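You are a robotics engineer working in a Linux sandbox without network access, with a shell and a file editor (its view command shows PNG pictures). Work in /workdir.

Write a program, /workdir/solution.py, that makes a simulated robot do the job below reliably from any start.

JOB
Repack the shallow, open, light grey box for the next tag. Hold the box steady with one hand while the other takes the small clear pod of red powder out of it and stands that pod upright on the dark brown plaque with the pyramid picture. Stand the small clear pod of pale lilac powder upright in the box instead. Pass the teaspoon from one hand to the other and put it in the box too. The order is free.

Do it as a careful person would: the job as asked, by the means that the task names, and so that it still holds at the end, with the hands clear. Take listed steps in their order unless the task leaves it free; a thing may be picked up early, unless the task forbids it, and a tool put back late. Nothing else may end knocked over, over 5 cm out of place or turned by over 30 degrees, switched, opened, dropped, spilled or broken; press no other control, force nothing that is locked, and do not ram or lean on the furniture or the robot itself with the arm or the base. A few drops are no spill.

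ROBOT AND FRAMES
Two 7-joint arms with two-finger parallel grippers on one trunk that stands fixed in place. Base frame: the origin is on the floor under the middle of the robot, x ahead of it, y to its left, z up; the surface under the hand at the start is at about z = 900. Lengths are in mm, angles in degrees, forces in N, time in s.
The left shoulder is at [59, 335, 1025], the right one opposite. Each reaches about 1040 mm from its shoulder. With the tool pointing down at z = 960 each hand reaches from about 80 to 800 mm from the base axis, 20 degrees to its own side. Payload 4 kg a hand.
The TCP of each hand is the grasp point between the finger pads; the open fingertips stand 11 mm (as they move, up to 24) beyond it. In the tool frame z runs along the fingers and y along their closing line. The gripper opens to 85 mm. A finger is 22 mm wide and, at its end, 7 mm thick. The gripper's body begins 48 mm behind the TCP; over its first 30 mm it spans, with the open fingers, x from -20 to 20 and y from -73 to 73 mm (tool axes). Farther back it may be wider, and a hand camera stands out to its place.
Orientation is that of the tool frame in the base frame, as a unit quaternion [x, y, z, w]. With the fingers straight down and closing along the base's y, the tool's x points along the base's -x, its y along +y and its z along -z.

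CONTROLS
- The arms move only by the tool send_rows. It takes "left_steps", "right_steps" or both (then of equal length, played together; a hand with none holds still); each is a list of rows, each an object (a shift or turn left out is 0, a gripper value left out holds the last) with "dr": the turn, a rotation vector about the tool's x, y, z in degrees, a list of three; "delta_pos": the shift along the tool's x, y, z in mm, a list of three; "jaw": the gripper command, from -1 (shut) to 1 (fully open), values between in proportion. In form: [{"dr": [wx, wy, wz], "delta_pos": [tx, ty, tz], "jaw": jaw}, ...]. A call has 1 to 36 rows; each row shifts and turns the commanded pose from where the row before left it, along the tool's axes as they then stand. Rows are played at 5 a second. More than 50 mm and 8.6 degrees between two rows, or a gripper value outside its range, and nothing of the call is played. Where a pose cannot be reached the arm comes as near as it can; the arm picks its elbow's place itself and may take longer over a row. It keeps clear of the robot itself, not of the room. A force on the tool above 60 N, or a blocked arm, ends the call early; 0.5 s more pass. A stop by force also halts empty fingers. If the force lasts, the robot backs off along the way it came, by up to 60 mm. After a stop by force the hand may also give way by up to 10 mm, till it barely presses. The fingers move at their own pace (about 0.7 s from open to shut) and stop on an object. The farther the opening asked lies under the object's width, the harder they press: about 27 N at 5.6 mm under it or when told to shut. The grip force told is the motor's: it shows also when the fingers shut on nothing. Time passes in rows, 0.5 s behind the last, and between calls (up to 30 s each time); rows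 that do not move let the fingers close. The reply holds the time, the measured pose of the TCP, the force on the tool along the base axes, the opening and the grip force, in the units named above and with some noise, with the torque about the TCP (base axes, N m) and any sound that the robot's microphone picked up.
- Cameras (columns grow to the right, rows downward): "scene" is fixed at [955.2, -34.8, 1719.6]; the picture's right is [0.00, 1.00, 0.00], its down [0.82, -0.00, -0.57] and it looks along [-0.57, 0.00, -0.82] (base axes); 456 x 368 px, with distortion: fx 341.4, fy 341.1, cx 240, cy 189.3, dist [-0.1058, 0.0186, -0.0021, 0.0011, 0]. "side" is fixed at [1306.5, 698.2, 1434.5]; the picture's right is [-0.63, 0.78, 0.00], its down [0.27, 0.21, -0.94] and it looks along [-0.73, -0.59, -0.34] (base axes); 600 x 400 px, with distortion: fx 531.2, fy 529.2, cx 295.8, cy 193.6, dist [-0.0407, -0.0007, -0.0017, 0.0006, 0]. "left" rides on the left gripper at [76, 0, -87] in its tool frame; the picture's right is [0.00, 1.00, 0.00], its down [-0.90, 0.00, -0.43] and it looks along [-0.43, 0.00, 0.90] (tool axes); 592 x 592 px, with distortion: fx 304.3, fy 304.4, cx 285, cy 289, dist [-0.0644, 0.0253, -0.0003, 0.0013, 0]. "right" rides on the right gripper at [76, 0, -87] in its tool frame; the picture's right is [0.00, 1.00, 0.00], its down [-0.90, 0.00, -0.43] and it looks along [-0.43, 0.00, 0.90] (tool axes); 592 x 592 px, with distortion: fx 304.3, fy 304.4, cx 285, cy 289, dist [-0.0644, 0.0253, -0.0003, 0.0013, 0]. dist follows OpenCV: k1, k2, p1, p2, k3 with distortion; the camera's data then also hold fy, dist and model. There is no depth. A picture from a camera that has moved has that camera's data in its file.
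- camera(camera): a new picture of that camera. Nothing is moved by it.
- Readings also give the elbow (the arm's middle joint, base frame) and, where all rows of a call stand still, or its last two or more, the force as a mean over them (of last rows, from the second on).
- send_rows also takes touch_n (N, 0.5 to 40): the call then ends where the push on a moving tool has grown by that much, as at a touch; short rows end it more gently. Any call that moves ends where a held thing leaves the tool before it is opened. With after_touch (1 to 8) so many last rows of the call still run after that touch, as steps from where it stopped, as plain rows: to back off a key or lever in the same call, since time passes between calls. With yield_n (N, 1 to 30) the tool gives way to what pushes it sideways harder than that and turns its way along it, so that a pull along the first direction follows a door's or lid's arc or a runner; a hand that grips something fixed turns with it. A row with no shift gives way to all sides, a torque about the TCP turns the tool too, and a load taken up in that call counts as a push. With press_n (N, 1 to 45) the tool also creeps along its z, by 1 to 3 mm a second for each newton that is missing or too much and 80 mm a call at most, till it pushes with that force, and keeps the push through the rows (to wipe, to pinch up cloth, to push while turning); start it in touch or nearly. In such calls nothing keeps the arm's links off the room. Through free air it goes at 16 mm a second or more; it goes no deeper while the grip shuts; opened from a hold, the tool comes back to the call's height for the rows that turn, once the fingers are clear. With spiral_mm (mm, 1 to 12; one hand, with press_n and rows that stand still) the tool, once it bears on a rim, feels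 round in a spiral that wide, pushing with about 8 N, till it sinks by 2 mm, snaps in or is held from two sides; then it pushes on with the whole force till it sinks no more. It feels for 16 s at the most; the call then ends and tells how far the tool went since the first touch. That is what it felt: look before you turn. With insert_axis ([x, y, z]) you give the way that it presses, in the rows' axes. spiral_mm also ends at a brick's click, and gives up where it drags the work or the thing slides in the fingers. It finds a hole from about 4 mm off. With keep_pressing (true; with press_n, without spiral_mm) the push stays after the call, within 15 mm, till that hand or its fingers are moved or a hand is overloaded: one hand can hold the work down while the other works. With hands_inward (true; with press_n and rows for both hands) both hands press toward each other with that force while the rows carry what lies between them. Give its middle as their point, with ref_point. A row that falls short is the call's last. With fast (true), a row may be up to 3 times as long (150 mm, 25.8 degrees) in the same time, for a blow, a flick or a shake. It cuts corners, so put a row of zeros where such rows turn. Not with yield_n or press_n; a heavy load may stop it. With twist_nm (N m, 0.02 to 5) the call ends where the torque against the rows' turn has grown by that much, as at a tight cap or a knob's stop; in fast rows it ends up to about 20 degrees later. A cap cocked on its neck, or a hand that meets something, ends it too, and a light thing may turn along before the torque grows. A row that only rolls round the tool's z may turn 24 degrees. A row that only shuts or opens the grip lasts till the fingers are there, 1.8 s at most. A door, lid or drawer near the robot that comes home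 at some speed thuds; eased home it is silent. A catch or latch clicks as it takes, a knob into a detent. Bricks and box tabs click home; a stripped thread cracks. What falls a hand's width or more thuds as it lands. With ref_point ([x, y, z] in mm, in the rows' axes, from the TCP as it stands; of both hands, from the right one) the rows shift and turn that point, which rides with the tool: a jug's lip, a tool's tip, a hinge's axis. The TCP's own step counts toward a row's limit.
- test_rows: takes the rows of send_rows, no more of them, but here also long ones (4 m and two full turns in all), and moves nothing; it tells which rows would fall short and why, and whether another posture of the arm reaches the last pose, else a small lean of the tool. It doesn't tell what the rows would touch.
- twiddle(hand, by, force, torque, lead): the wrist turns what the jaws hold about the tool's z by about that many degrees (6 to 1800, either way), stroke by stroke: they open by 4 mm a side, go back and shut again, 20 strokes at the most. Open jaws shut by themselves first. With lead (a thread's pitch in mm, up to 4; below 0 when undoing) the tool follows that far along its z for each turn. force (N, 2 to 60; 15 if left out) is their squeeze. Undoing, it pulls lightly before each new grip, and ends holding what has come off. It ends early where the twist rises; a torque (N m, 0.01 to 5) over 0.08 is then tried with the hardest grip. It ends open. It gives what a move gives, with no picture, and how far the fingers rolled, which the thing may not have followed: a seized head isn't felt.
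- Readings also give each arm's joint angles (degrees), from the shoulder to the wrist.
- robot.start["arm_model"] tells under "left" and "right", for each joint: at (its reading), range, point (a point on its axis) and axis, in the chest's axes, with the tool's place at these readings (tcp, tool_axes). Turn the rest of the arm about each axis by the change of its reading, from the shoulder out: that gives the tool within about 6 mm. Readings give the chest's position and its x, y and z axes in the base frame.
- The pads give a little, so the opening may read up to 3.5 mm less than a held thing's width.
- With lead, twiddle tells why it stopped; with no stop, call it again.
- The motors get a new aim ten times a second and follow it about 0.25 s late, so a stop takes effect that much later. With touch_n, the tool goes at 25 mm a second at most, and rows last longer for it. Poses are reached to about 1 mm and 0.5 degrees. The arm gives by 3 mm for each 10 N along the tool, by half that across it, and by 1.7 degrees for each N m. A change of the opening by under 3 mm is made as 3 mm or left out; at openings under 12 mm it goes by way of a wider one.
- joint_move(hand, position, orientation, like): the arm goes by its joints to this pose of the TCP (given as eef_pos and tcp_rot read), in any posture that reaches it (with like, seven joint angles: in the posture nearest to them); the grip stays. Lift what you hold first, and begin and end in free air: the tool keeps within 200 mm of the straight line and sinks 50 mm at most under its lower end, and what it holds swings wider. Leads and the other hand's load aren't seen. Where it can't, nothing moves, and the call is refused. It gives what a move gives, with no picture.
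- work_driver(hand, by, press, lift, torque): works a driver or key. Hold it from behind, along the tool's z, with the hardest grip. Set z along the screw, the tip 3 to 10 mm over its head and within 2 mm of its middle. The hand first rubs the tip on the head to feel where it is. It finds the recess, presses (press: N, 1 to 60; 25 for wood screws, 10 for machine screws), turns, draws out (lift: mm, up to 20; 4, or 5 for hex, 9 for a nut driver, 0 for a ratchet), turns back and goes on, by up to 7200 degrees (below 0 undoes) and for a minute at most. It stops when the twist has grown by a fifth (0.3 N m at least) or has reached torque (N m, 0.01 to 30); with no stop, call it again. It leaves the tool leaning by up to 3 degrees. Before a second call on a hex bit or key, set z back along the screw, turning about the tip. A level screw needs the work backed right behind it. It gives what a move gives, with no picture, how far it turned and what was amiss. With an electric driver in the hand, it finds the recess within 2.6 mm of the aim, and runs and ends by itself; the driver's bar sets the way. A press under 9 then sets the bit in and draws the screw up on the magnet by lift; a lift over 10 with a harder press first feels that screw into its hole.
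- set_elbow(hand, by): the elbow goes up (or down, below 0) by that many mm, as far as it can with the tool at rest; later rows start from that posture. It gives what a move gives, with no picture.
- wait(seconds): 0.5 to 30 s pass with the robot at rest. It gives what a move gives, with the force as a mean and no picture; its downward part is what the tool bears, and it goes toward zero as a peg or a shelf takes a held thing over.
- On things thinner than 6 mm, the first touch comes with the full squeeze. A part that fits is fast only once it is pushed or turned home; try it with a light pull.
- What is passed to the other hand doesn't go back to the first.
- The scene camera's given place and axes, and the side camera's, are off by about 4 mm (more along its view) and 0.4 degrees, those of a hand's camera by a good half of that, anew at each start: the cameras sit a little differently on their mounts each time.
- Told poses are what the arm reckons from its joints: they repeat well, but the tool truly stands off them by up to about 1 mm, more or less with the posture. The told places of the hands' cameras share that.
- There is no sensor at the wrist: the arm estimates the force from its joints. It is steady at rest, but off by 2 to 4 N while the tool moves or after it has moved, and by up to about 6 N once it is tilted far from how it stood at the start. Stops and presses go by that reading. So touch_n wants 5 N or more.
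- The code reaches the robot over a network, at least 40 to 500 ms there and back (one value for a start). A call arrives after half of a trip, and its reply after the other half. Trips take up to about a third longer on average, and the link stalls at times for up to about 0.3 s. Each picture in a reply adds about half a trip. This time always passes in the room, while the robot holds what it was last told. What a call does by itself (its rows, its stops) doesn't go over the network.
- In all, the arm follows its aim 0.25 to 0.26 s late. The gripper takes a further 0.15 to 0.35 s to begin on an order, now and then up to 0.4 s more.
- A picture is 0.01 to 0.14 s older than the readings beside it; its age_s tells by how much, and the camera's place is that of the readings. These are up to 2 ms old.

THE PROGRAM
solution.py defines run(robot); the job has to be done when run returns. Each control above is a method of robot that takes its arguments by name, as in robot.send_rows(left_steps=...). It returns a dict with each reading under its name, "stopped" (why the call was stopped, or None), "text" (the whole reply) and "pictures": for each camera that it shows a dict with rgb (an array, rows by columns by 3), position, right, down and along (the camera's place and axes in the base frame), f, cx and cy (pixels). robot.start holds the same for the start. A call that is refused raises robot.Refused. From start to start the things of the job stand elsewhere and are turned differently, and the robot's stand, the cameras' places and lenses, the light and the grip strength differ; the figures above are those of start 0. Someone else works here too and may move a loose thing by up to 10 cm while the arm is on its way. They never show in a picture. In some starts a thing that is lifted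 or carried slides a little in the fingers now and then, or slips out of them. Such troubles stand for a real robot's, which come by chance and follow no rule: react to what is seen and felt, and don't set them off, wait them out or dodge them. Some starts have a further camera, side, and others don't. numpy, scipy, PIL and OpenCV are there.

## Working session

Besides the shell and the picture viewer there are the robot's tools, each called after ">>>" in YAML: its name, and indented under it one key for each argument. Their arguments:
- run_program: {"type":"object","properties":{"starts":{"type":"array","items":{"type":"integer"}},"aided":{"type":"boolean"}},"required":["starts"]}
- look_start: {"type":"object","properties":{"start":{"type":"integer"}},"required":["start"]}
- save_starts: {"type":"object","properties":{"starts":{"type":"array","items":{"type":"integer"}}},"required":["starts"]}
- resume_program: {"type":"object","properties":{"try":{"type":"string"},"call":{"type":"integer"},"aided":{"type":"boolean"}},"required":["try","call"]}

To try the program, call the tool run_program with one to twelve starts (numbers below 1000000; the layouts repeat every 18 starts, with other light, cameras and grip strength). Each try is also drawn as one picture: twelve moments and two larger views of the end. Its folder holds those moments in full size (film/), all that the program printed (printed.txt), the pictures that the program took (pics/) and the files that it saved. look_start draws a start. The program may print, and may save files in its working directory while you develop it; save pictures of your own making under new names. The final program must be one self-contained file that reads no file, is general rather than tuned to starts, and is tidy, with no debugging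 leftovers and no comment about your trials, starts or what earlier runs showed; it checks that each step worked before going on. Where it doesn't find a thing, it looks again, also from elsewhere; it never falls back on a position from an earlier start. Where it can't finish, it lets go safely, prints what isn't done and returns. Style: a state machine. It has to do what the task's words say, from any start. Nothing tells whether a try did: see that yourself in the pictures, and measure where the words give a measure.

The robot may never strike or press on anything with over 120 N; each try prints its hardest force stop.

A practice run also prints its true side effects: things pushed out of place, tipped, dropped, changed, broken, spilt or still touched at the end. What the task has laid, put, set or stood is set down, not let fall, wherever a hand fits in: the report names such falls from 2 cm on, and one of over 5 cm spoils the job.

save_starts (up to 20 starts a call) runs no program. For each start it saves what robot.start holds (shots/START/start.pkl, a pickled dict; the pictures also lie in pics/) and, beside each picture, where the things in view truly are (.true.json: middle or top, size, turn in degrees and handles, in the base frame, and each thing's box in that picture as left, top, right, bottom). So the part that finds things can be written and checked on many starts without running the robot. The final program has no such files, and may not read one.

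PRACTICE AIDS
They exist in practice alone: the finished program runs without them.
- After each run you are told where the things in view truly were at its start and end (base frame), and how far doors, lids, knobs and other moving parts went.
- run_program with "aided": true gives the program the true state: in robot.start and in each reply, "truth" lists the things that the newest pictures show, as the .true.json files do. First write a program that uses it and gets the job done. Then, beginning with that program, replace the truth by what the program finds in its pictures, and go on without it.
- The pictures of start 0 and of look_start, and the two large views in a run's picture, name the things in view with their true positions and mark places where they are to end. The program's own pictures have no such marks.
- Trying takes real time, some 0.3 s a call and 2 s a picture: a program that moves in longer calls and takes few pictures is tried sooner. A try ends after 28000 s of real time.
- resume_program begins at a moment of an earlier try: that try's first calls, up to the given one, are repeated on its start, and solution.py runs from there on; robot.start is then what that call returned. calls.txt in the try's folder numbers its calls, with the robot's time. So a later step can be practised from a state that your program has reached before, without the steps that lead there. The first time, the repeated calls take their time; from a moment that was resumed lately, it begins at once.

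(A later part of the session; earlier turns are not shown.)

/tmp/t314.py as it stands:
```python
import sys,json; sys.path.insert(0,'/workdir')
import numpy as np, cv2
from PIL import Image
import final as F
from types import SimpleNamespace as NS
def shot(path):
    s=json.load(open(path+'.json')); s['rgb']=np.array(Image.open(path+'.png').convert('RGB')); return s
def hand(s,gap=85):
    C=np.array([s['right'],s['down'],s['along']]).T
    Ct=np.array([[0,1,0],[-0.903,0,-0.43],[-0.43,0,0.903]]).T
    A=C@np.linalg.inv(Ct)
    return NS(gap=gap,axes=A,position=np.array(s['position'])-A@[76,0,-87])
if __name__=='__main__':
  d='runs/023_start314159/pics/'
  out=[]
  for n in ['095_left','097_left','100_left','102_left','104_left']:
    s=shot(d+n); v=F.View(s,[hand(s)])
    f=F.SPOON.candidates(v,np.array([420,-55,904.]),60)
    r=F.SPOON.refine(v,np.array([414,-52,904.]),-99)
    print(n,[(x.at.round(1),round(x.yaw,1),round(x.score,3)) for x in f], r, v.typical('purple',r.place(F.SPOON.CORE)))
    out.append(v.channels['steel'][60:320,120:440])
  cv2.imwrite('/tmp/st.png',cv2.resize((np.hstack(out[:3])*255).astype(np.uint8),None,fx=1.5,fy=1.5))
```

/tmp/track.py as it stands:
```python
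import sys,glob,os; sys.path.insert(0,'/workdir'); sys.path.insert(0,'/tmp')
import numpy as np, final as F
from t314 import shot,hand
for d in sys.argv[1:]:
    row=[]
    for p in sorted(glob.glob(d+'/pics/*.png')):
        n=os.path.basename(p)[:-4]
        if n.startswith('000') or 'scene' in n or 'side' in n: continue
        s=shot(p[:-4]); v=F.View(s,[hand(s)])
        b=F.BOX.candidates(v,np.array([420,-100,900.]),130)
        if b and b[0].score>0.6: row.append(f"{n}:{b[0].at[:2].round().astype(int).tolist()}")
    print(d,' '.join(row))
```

View /tmp/two.png

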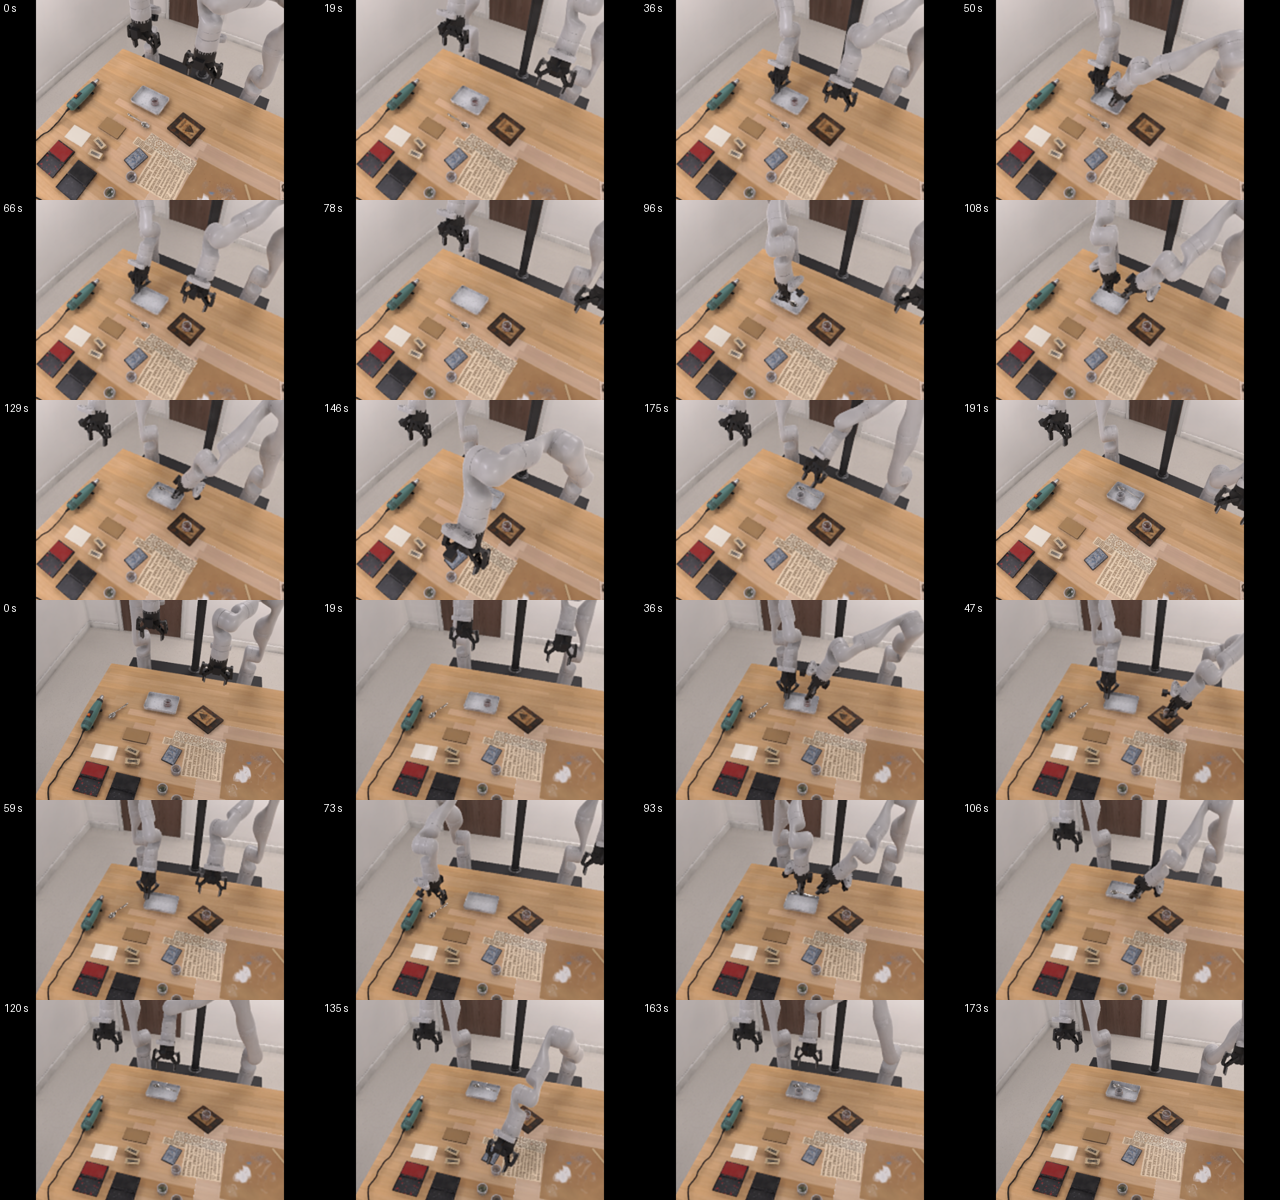

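>>> run_program:
  starts: [730013,730014,730015,730016,730017,730018]

```text
start 730013: the program ran to its end; ended at 152 s after 97 calls; force stops 0; side effects: none; picture: runs/029_start730013/film.png
truly, at the start (base frame, mm): powder tray middle [450.0, -60.0, 911.0], turned -90.0 degrees; red powder jar middle [450.0, -30.0, 918.0], turned -90.0 degrees; rust plaque middle [454.0, 330.0, 907.0], turned 62.0 degrees; lilac powder jar middle [815.0, 92.0, 914.0], turned 160.0 degrees; powder tray top [450.0, -60.0, 904.0], turned -90.0 degrees; teaspoon middle [651.0, -259.0, 907.0], turned -128.0 degrees; red powder lid middle [450.0, -30.0, 929.0], turned -90.0 degrees; gear stencil middle [638.0, 168.0, 901.0], its own corners [[617.0, 295.0, 902.0], [597.0, 46.0, 900.0], [659.0, 41.0, 901.0], [679.0, 290.0, 902.0]], 100% lying open; long board middle [675.0, -130.0, 903.0], turned -90.0 degrees; wave stencil middle [669.0, 54.0, 900.0], its own corners [[651.0, 110.0, 901.0], [647.0, 0.0, 900.0], [687.0, -1.0, 900.0], [691.0, 109.0, 901.0]], 100% lying open
truly, at the end (base frame, mm): powder tray middle [448.0, -64.0, 911.0], turned -89.0 degrees; red powder jar middle [452.0, 330.0, 928.0], turned -91.0 degrees; rust plaque middle [454.0, 330.0, 907.0], turned 62.0 degrees; lilac powder jar middle [470.0, -86.0, 918.0], turned 159.0 degrees; powder tray top [448.0, -64.0, 904.0], turned -89.0 degrees; teaspoon middle [420.0, -62.0, 911.0], turned -88.0 degrees; red powder lid middle [452.0, 330.0, 939.0], turned -91.0 degrees; heat tool switch middle [650.0, -375.0, 961.0], slid to 0.0 (shut 0.0, open 12.0); heat tool middle [615.0, -375.0, 928.0], turned -90.0 degrees; wooden rubbing stick middle [645.0, 542.0, 902.0], turned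 -142.0 degrees; lilac powder lid middle [470.0, -86.0, 929.0], turned 159.0 degrees; gear stencil middle [638.0, 168.0, 901.0], its own corners [[617.0, 295.0, 902.0], [597.0, 46.0, 900.0], [659.0, 41.0, 901.0], [679.0, 290.0, 902.0]], 100% lying open
truly, parts that move: heat tool switch slides from 0 (shut) to 12 (open) mm: 0 at the start, 0 to 0 on the way, 0 at the end; red ink pad lid turns from 0 (shut) to 180 (open) degrees: 180 at the start, 180 to 180 on the way, 180 at the end

start 730014: the program ran to its end; ended at 146 s after 100 calls; force stops 0; side effects: none; picture: runs/029_start730014/film.png
truly, at the start (base frame, mm): powder tray middle [500.0, -110.0, 911.0], turned -90.0 degrees; red powder jar middle [500.0, -80.0, 918.0], turned -90.0 degrees; rust plaque middle [515.0, 218.0, 907.0], turned 168.0 degrees; lilac powder jar middle [865.0, 42.0, 914.0], turned 160.0 degrees; powder tray top [500.0, -110.0, 904.0], turned -90.0 degrees; teaspoon middle [533.0, -292.0, 907.0], turned -20.0 degrees; red powder lid middle [500.0, -80.0, 929.0], turned -90.0 degrees; gear stencil middle [688.0, 118.0, 901.0], its own corners [[667.0, 245.0, 902.0], [647.0, -4.0, 900.0], [709.0, -9.0, 901.0], [729.0, 240.0, 902.0]], 100% lying open; wave stencil middle [719.0, 4.0, 900.0], its own corners [[701.0, 60.0, 901.0], [697.0, -50.0, 900.0], [737.0, -51.0, 900.0], [741.0, 59.0, 901.0]], 100% lying open; word stencil middle [784.0, 146.0, 901.0], its own corners [[692.0, 229.0, 901.0], [699.0, 57.0, 900.0], [876.0, 64.0, 900.0], [870.0, 236.0, 901.0]], 100% lying open
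truly, at the end (base frame, mm): powder tray middle [499.0, -113.0, 911.0], turned -89.0 degrees; red powder jar middle [514.0, 217.0, 928.0], turned -91.0 degrees; rust plaque middle [515.0, 218.0, 907.0], turned 168.0 degrees; lilac powder jar middle [520.0, -136.0, 918.0], turned 160.0 degrees; powder tray top [499.0, -113.0, 904.0], turned -89.0 degrees; teaspoon middle [472.0, -113.0, 911.0], turned -89.0 degrees; red powder lid middle [514.0, 217.0, 939.0], turned -91.0 degrees; heat tool middle [665.0, -425.0, 928.0], turned -90.0 degrees; lilac powder lid middle [520.0, -136.0, 929.0], turned 160.0 degrees; heat tool switch middle [700.0, -425.0, 961.0], slid to 0.0 (shut 0.0, open 12.0); wooden rubbing stick middle [695.0, 492.0, 902.0], turned -142.0 degrees
truly, parts that move: heat tool switch slides from 0 (shut) to 12 (open) mm: 0 at the start, 0 to 0 on the way, 0 at the end

start 730015: the program ran to its end; ended at 149 s after 96 calls; force stops 0; side effects: none; picture: runs/029_start730015/film.png
truly, at the start (base frame, mm): powder tray middle [400.0, -160.0, 911.0], turned -90.0 degrees; red powder jar middle [400.0, -130.0, 918.0], turned -90.0 degrees; rust plaque middle [417.0, 182.0, 907.0], turned 86.0 degrees; lilac powder jar middle [765.0, -8.0, 914.0], turned 160.0 degrees; powder tray top [400.0, -160.0, 904.0], turned -90.0 degrees; teaspoon middle [349.0, -337.0, 907.0], turned 53.0 degrees; red powder lid middle [400.0, -130.0, 929.0], turned -90.0 degrees; long board middle [625.0, -230.0, 903.0], turned -90.0 degrees; gear stencil middle [588.0, 68.0, 901.0], its own corners [[567.0, 195.0, 902.0], [547.0, -54.0, 900.0], [609.0, -59.0, 901.0], [629.0, 190.0, 902.0]], 100% lying open; heat tool switch middle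 [600.0, -475.0, 961.0], slid to 0.0 (shut 0.0, open 12.0); heat tool middle [565.0, -475.0, 928.0], turned -90.0 degrees; wave stencil middle [619.0, -46.0, 900.0], its own corners [[601.0, 10.0, 901.0], [597.0, -100.0, 900.0], [637.0, -101.0, 900.0], [641.0, 9.0, 901.0]], 100% lying open; remedy word stamp middle [720.0, -218.0, 912.0], turned -103.0 degrees; word stencil middle [684.0, 96.0, 901.0], its own corners [[592.0, 179.0, 901.0], [599.0, 7.0, 900.0], [776.0, 14.0, 900.0], [770.0, 186.0, 901.0]], 100% lying open; blue art tile middle [688.0, -43.0, 902.0], turned -105.0 degrees
truly, at the end (base frame, mm): powder tray middle [447.0, -188.0, 911.0], turned -88.0 degrees; red powder jar middle [417.0, 180.0, 928.0], turned -90.0 degrees; rust plaque middle [417.0, 182.0, 907.0], turned 86.0 degrees; lilac powder jar middle [467.0, -208.0, 918.0], turned 161.0 degrees; powder tray top [447.0, -188.0, 904.0], turned -88.0 degrees; teaspoon middle [417.0, -189.0, 911.0], turned -89.0 degrees; heat tool switch middle [600.0, -475.0, 961.0], slid to 0.0 (shut 0.0, open 12.0); lilac powder lid middle [467.0, -208.0, 929.0], turned 161.0 degrees; heat tool middle [565.0, -475.0, 928.0], turned -90.0 degrees; red powder lid middle [417.0, 180.0, 939.0], turned -90.0 degrees; wooden rubbing stick middle [595.0, 442.0, 902.0], turned -142.0 degrees; rub-on transfer sheet middle [546.0, 639.0, 901.0], its own corners [[424.0, 679.0, 900.0], [468.0, 537.0, 901.0], [668.0, 599.0, 902.0], [625.0, 740.0, 900.0]], 100% lying open; long board middle [625.0, -230.0, 903.0], turned -90.0 degrees; frosted table mat middle [690.0, 391.0, 901.0], turned -90.0 degrees; brown craft sheet middle [692.0, 388.0, 901.0], its own corners [[543.0, 589.0, 901.0], [542.0, 189.0, 901.0],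 [841.0, 188.0, 901.0], [842.0, 588.0, 901.0]], 100% lying open; painted tag middle [719.0, 515.0, 903.0], turned -100.0 degrees
truly, parts that move: heat tool switch slides from 0 (shut) to 12 (open) mm: 0 at the start, 0 to 0 on the way, 0 at the end; black ink pad lid turns from 0 (shut) to 180 (open) degrees: 180 at the start, 180 to 180 on the way, 180 at the end

start 730016: the program ran to its end; ended at 155 s after 97 calls; force stops 0; side effects: none; picture: runs/029_start730016/film.png
truly, at the start (base frame, mm): powder tray middle [500.0, -110.0, 911.0], turned -90.0 degrees; red powder jar middle [500.0, -80.0, 918.0], turned -90.0 degrees; rust plaque middle [509.0, 192.0, 907.0], turned 97.0 degrees; lilac powder jar middle [865.0, 42.0, 914.0], turned 160.0 degrees; powder tray top [500.0, -110.0, 904.0], turned -90.0 degrees; teaspoon middle [567.0, -278.0, 907.0], turned 29.0 degrees; red powder lid middle [500.0, -80.0, 929.0], turned -90.0 degrees; gear stencil middle [688.0, 118.0, 901.0], its own corners [[667.0, 245.0, 902.0], [647.0, -4.0, 900.0], [709.0, -9.0, 901.0], [729.0, 240.0, 902.0]], 100% lying open; wave stencil middle [719.0, 4.0, 900.0], its own corners [[701.0, 60.0, 901.0], [697.0, -50.0, 900.0], [737.0, -51.0, 900.0], [741.0, 59.0, 901.0]], 100% lying open; word stencil middle [784.0, 146.0, 901.0], its own corners [[692.0, 229.0, 901.0], [699.0, 57.0, 900.0], [876.0, 64.0, 900.0], [870.0, 236.0, 901.0]], 100% lying open; blue art tile middle [788.0, 7.0, 902.0], turned -105.0 degrees
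truly, at the end (base frame, mm): powder tray middle [499.0, -112.0, 911.0], turned -90.0 degrees; red powder jar middle [512.0, 191.0, 928.0], turned -90.0 degrees; rust plaque middle [509.0, 192.0, 907.0], turned 97.0 degrees; lilac powder jar middle [521.0, -128.0, 918.0], turned 160.0 degrees; powder tray top [499.0, -112.0, 904.0], turned -90.0 degrees; teaspoon middle [472.0, -111.0, 911.0], turned -90.0 degrees; red powder lid middle [511.0, 191.0, 939.0], turned -90.0 degrees; heat tool middle [665.0, -425.0, 928.0], turned -90.0 degrees; heat tool switch middle [700.0, -425.0, 961.0], slid to 0.0 (shut 0.0, open 12.0); lilac powder lid middle [521.0, -128.0, 929.0], turned 160.0 degrees
truly, parts that move: heat tool switch slides from 0 (shut) to 12 (open) mm: 0 at the start, 0 to 0 on the way, 0 at the end

start 730017: the program ran to its end; ended at 154 s after 95 calls; force stops 0; side effects: none; picture: runs/029_start730017/film.png
truly, at the start (base frame, mm): powder tray middle [450.0, -110.0, 911.0], turned -90.0 degrees; red powder jar middle [450.0, -80.0, 918.0], turned -90.0 degrees; rust plaque middle [525.0, 94.0, 907.0], turned -91.0 degrees; lilac powder jar middle [815.0, 42.0, 914.0], turned 160.0 degrees; powder tray top [450.0, -110.0, 904.0], turned -90.0 degrees; teaspoon middle [367.0, -370.0, 907.0], turned 143.0 degrees; red powder lid middle [450.0, -80.0, 929.0], turned -90.0 degrees; gear stencil middle [638.0, 118.0, 901.0], its own corners [[617.0, 245.0, 902.0], [597.0, -4.0, 900.0], [659.0, -9.0, 901.0], [679.0, 240.0, 902.0]], 100% lying open; long board middle [675.0, -180.0, 903.0], turned -90.0 degrees; heat tool middle [615.0, -425.0, 928.0], turned -90.0 degrees; wave stencil middle [669.0, 4.0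, 900.0], its own corners [[651.0, 60.0, 901.0], [647.0, -50.0, 900.0], [687.0, -51.0, 900.0], [691.0, 59.0, 901.0]], 100% lying open; heat tool switch middle [650.0, -425.0, 961.0], slid to 0.0 (shut 0.0, open 12.0); word stencil middle [734.0, 146.0, 901.0], its own corners [[642.0, 229.0, 901.0], [649.0, 57.0, 900.0], [826.0, 64.0, 900.0], [820.0, 236.0, 901.0]], 100% lying open; remedy word stamp middle [770.0, -168.0, 912.0], turned -103.0 degrees; blue art tile middle [738.0, 7.0, 902.0], turned -105.0 degrees; wooden rubbing stick middle [645.0, 492.0, 902.0], turned -142.0 degrees
truly, at the end (base frame, mm): powder tray middle [448.0, -114.0, 911.0], turned -89.0 degrees; red powder jar middle [525.0, 94.0, 928.0], turned -90.0 degrees; rust plaque middle [525.0, 94.0, 907.0], turned -91.0 degrees; lilac powder jar middle [472.0, -135.0, 918.0], turned 160.0 degrees; powder tray top [448.0, -114.0, 904.0], turned -89.0 degrees; teaspoon middle [421.0, -113.0, 911.0], turned -89.0 degrees; heat tool switch middle [650.0, -425.0, 961.0], slid to 0.0 (shut 0.0, open 12.0); heat tool middle [615.0, -425.0, 928.0], turned -90.0 degrees; lilac powder lid middle [472.0, -135.0, 929.0], turned 160.0 degrees; wooden rubbing stick middle [645.0, 492.0, 902.0], turned -142.0 degrees; red powder lid middle [525.0, 94.0, 939.0], turned -90.0 degrees; rub-on transfer sheet middle [596.0, 689.0, 901.0], its own corners [[474.0, 729.0, 900.0], [518.0, 587.0, 901.0], [718.0, 649.0, 902.0], [675.0, 790.0, 900.0]], 100% lying open; frosted table mat middle [740.0, 441.0, 901.0], turned -90.0 degrees; brown craft sheet middle [742.0, 438.0, 901.0], its own corners [[593.0, 639.0, 901.0], [592.0, 239.0, 901.0], [891.0, 238.0, 901.0], [892.0, 638.0, 901.0]], 100% lying open; long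 board middle [675.0, -180.0, 903.0], turned -90.0 degrees
truly, parts that move: heat tool switch slides from 0 (shut) to 12 (open) mm: 0 at the start, 0 to 0 on the way, 0 at the end

start 730018: the program ran to its end; ended at 166 s after 103 calls; force stops 0; side effects: none; picture: runs/029_start730018/film.png
truly, at the start (base frame, mm): powder tray middle [400.0, -110.0, 911.0], turned -90.0 degrees; red powder jar middle [400.0, -80.0, 918.0], turned -90.0 degrees; rust plaque middle [403.0, 189.0, 907.0], turned -71.0 degrees; lilac powder jar middle [765.0, 42.0, 914.0], turned 160.0 degrees; powder tray top [400.0, -110.0, 904.0], turned -90.0 degrees; teaspoon middle [533.0, -289.0, 907.0], turned -110.0 degrees; red powder lid middle [400.0, -80.0, 929.0], turned -90.0 degrees; long board middle [625.0, -180.0, 903.0], turned -90.0 degrees; heat tool switch middle [600.0, -425.0, 961.0], slid to 0.0 (shut 0.0, open 12.0); heat tool middle [565.0, -425.0, 928.0], turned -90.0 degrees; wave stencil middle [619.0, 4.0, 900.0], its own corners [[601.0, 60.0, 901.0], [597.0, -50.0, 900.0], [637.0, -51.0, 900.0], [641.0, 59.0, 901.0]], 100% lying open; gear stencil middle [588.0, 118.0, 901.0], its own corners [[567.0, 245.0, 902.0], [547.0, -4.0, 900.0], [609.0, -9.0, 901.0], [629.0, 240.0, 902.0]], 100% lying open; remedy word stamp middle [720.0, -168.0, 912.0], turned -103.0 degrees; cream mount board middle [745.0, -295.0, 901.0], turned -86.0 degrees; blue art tile middle [688.0, 7.0, 902.0], turned -105.0 degrees; curious word stamp middle [770.0, -150.0, 912.0], turned -81.0 degrees
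truly, at the end (base frame, mm): powder tray middle [400.0, -114.0, 911.0], turned -90.0 degrees; red powder jar middle [404.0, 190.0, 928.0], turned -90.0 degrees; rust plaque middle [403.0, 189.0, 907.0], turned -71.0 degrees; lilac powder jar middle [422.0, -136.0, 918.0], turned 159.0 degrees; powder tray top [400.0, -114.0, 904.0], turned -90.0 degrees; teaspoon middle [380.0, -112.0, 911.0], turned -90.0 degrees; heat tool switch middle [600.0, -425.0, 961.0], slid to 0.0 (shut 0.0, open 12.0); heat tool middle [565.0, -425.0, 928.0], turned -90.0 degrees; red powder lid middle [403.0, 190.0, 939.0], turned -90.0 degrees; wooden rubbing stick middle [595.0, 492.0, 902.0], turned -142.0 degrees; lilac powder lid middle [422.0, -136.0, 929.0], turned 159.0 degrees; frosted table mat middle [690.0, 441.0, 901.0], turned -90.0 degrees; brown craft sheet middle [692.0, 438.0, 901.0], its own corners [[543.0, 639.0, 901.0], [542.0, 239.0, 901.0], [841.0, 238.0, 901.0], [842.0, 638.0, 901.0]], 100% lying open; long board middle [625.0, -180.0, 903.0], turned -90.0 degrees; rub-on transfer sheet middle [546.0, 689.0, 901.0], its own corners [[424.0, 729.0, 900.0], [468.0, 587.0, 901.0], [668.0, 649.0, 902.0], [625.0, 790.0, 900.0]], 100% lying open; gear stencil middle [588.0, 118.0, 901.0], its own corners [[567.0, 245.0, 902.0], [547.0, -4.0, 900.0], [609.0, -9.0, 901.0], [629.0, 240.0, 902.0]], 100% lying open
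truly, parts that move: heat tool switch slides from 0 (shut) to 12 (open) mm: 0 at the start, 0 to 0 on the way, 0 at the end
TAKE_SPOON: the teaspoon is no longer between the fingers
```

```bash
cd /workdir && python3 /tmp/track.py runs/029_start730015; cat runs/028_*/printed.txt runs/029_*/printed.txt; md5sum solution.py runs/029_start730018/solution.py runs/028_start730001/solution.py; grep -n "#" solution.py; python3 - <<'E'
from PIL import Image
import glob
fs=sorted(glob.glob('/workdir/runs/02[89]_start*/film.png'))
W=Image.new('RGB',(6*260,3*260))
for i,f in enumerate(fs):
    d=f[:-9]
    p=sorted(glob.glob(d+'/pics/*_left.png'))
    # last pictures that show the box
    import sys; sys.path.insert(0,'/workdir')
    W.paste(Image.open(p[-3]).convert('RGB').crop((120,20,460,360)).resize((260,260)),((i%6)*260,(i//6)*260))
W.save('/tmp/ends.png')
E
```

```text
runs/029_start730015 008_right:[399, -161] 010_right:[399, -162] 015_right:[397, -160] 019_left:[398, -165] 023_left:[397, -165] 044_right:[397, -164] 047_right:[398, -167] 067_right:[447, -188] 076_left:[446, -189] 078_left:[447, -189] 104_left:[447, -189] 106_left:[447, -189] 108_left:[446, -189] 111_left:[447, -189]
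TAKE_SPOON: stopped in row 4 (right hand): the held thing left the tool; the commanded pose is now the measured one
TAKE_SPOON: the teaspoon is no longer between the fingers
7efa456e40bb1948c1b93ddd4e968b45  solution.py
7efa456e40bb1948c1b93ddd4e968b45  runs/029_start730018/solution.py
7efa456e40bb1948c1b93ddd4e968b45  runs/028_start730001/solution.py
23:# ---------------------------------------------------------------- geometry
80:# ---------------------------------------------------------------- seeing
355:# ---------------------------------------------------------------- moving
563:# ---------------------------------------------------------------- finding and taking
703:# ---------------------------------------------------------------- the job
```

View /tmp/ends.png

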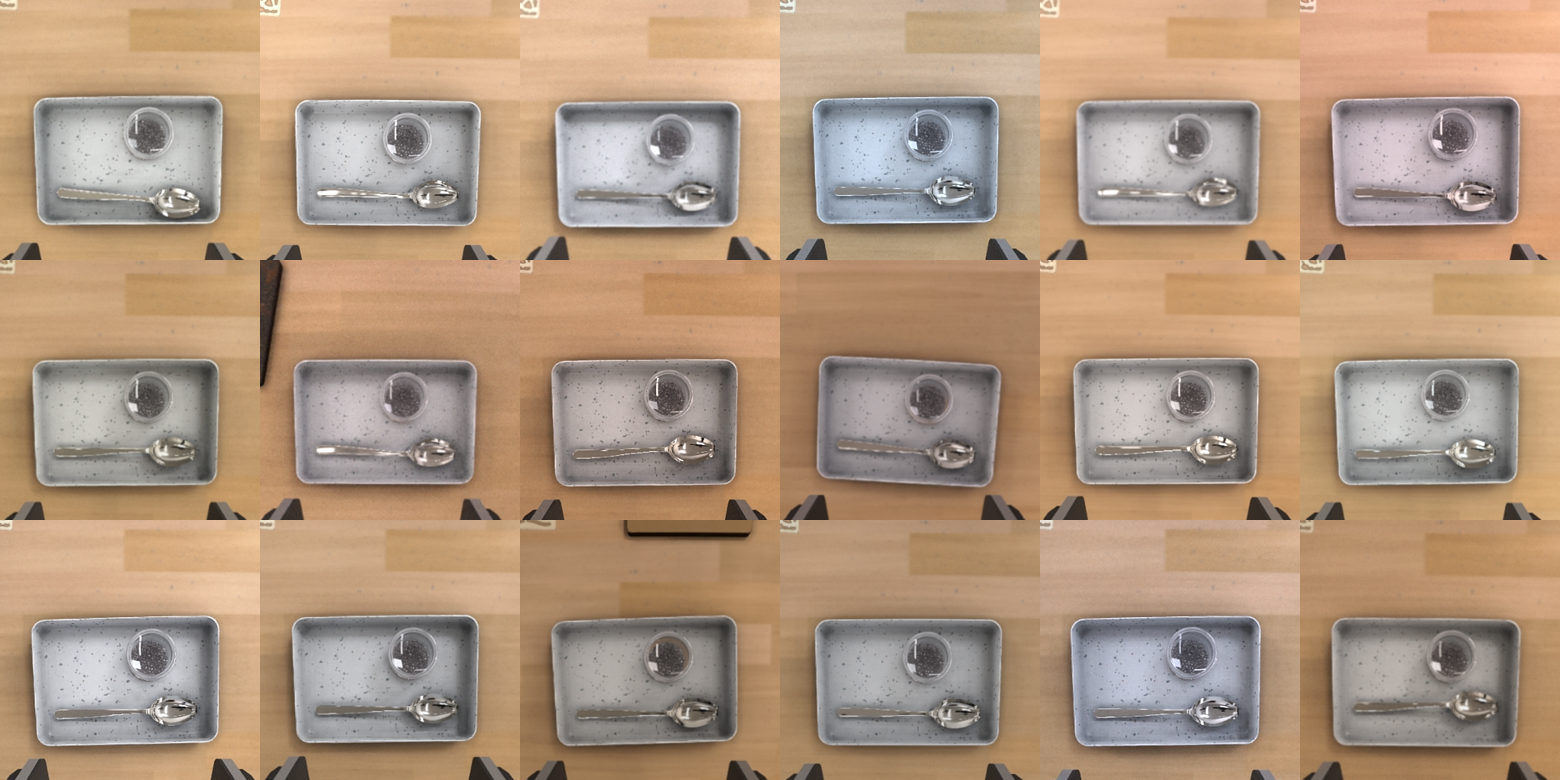

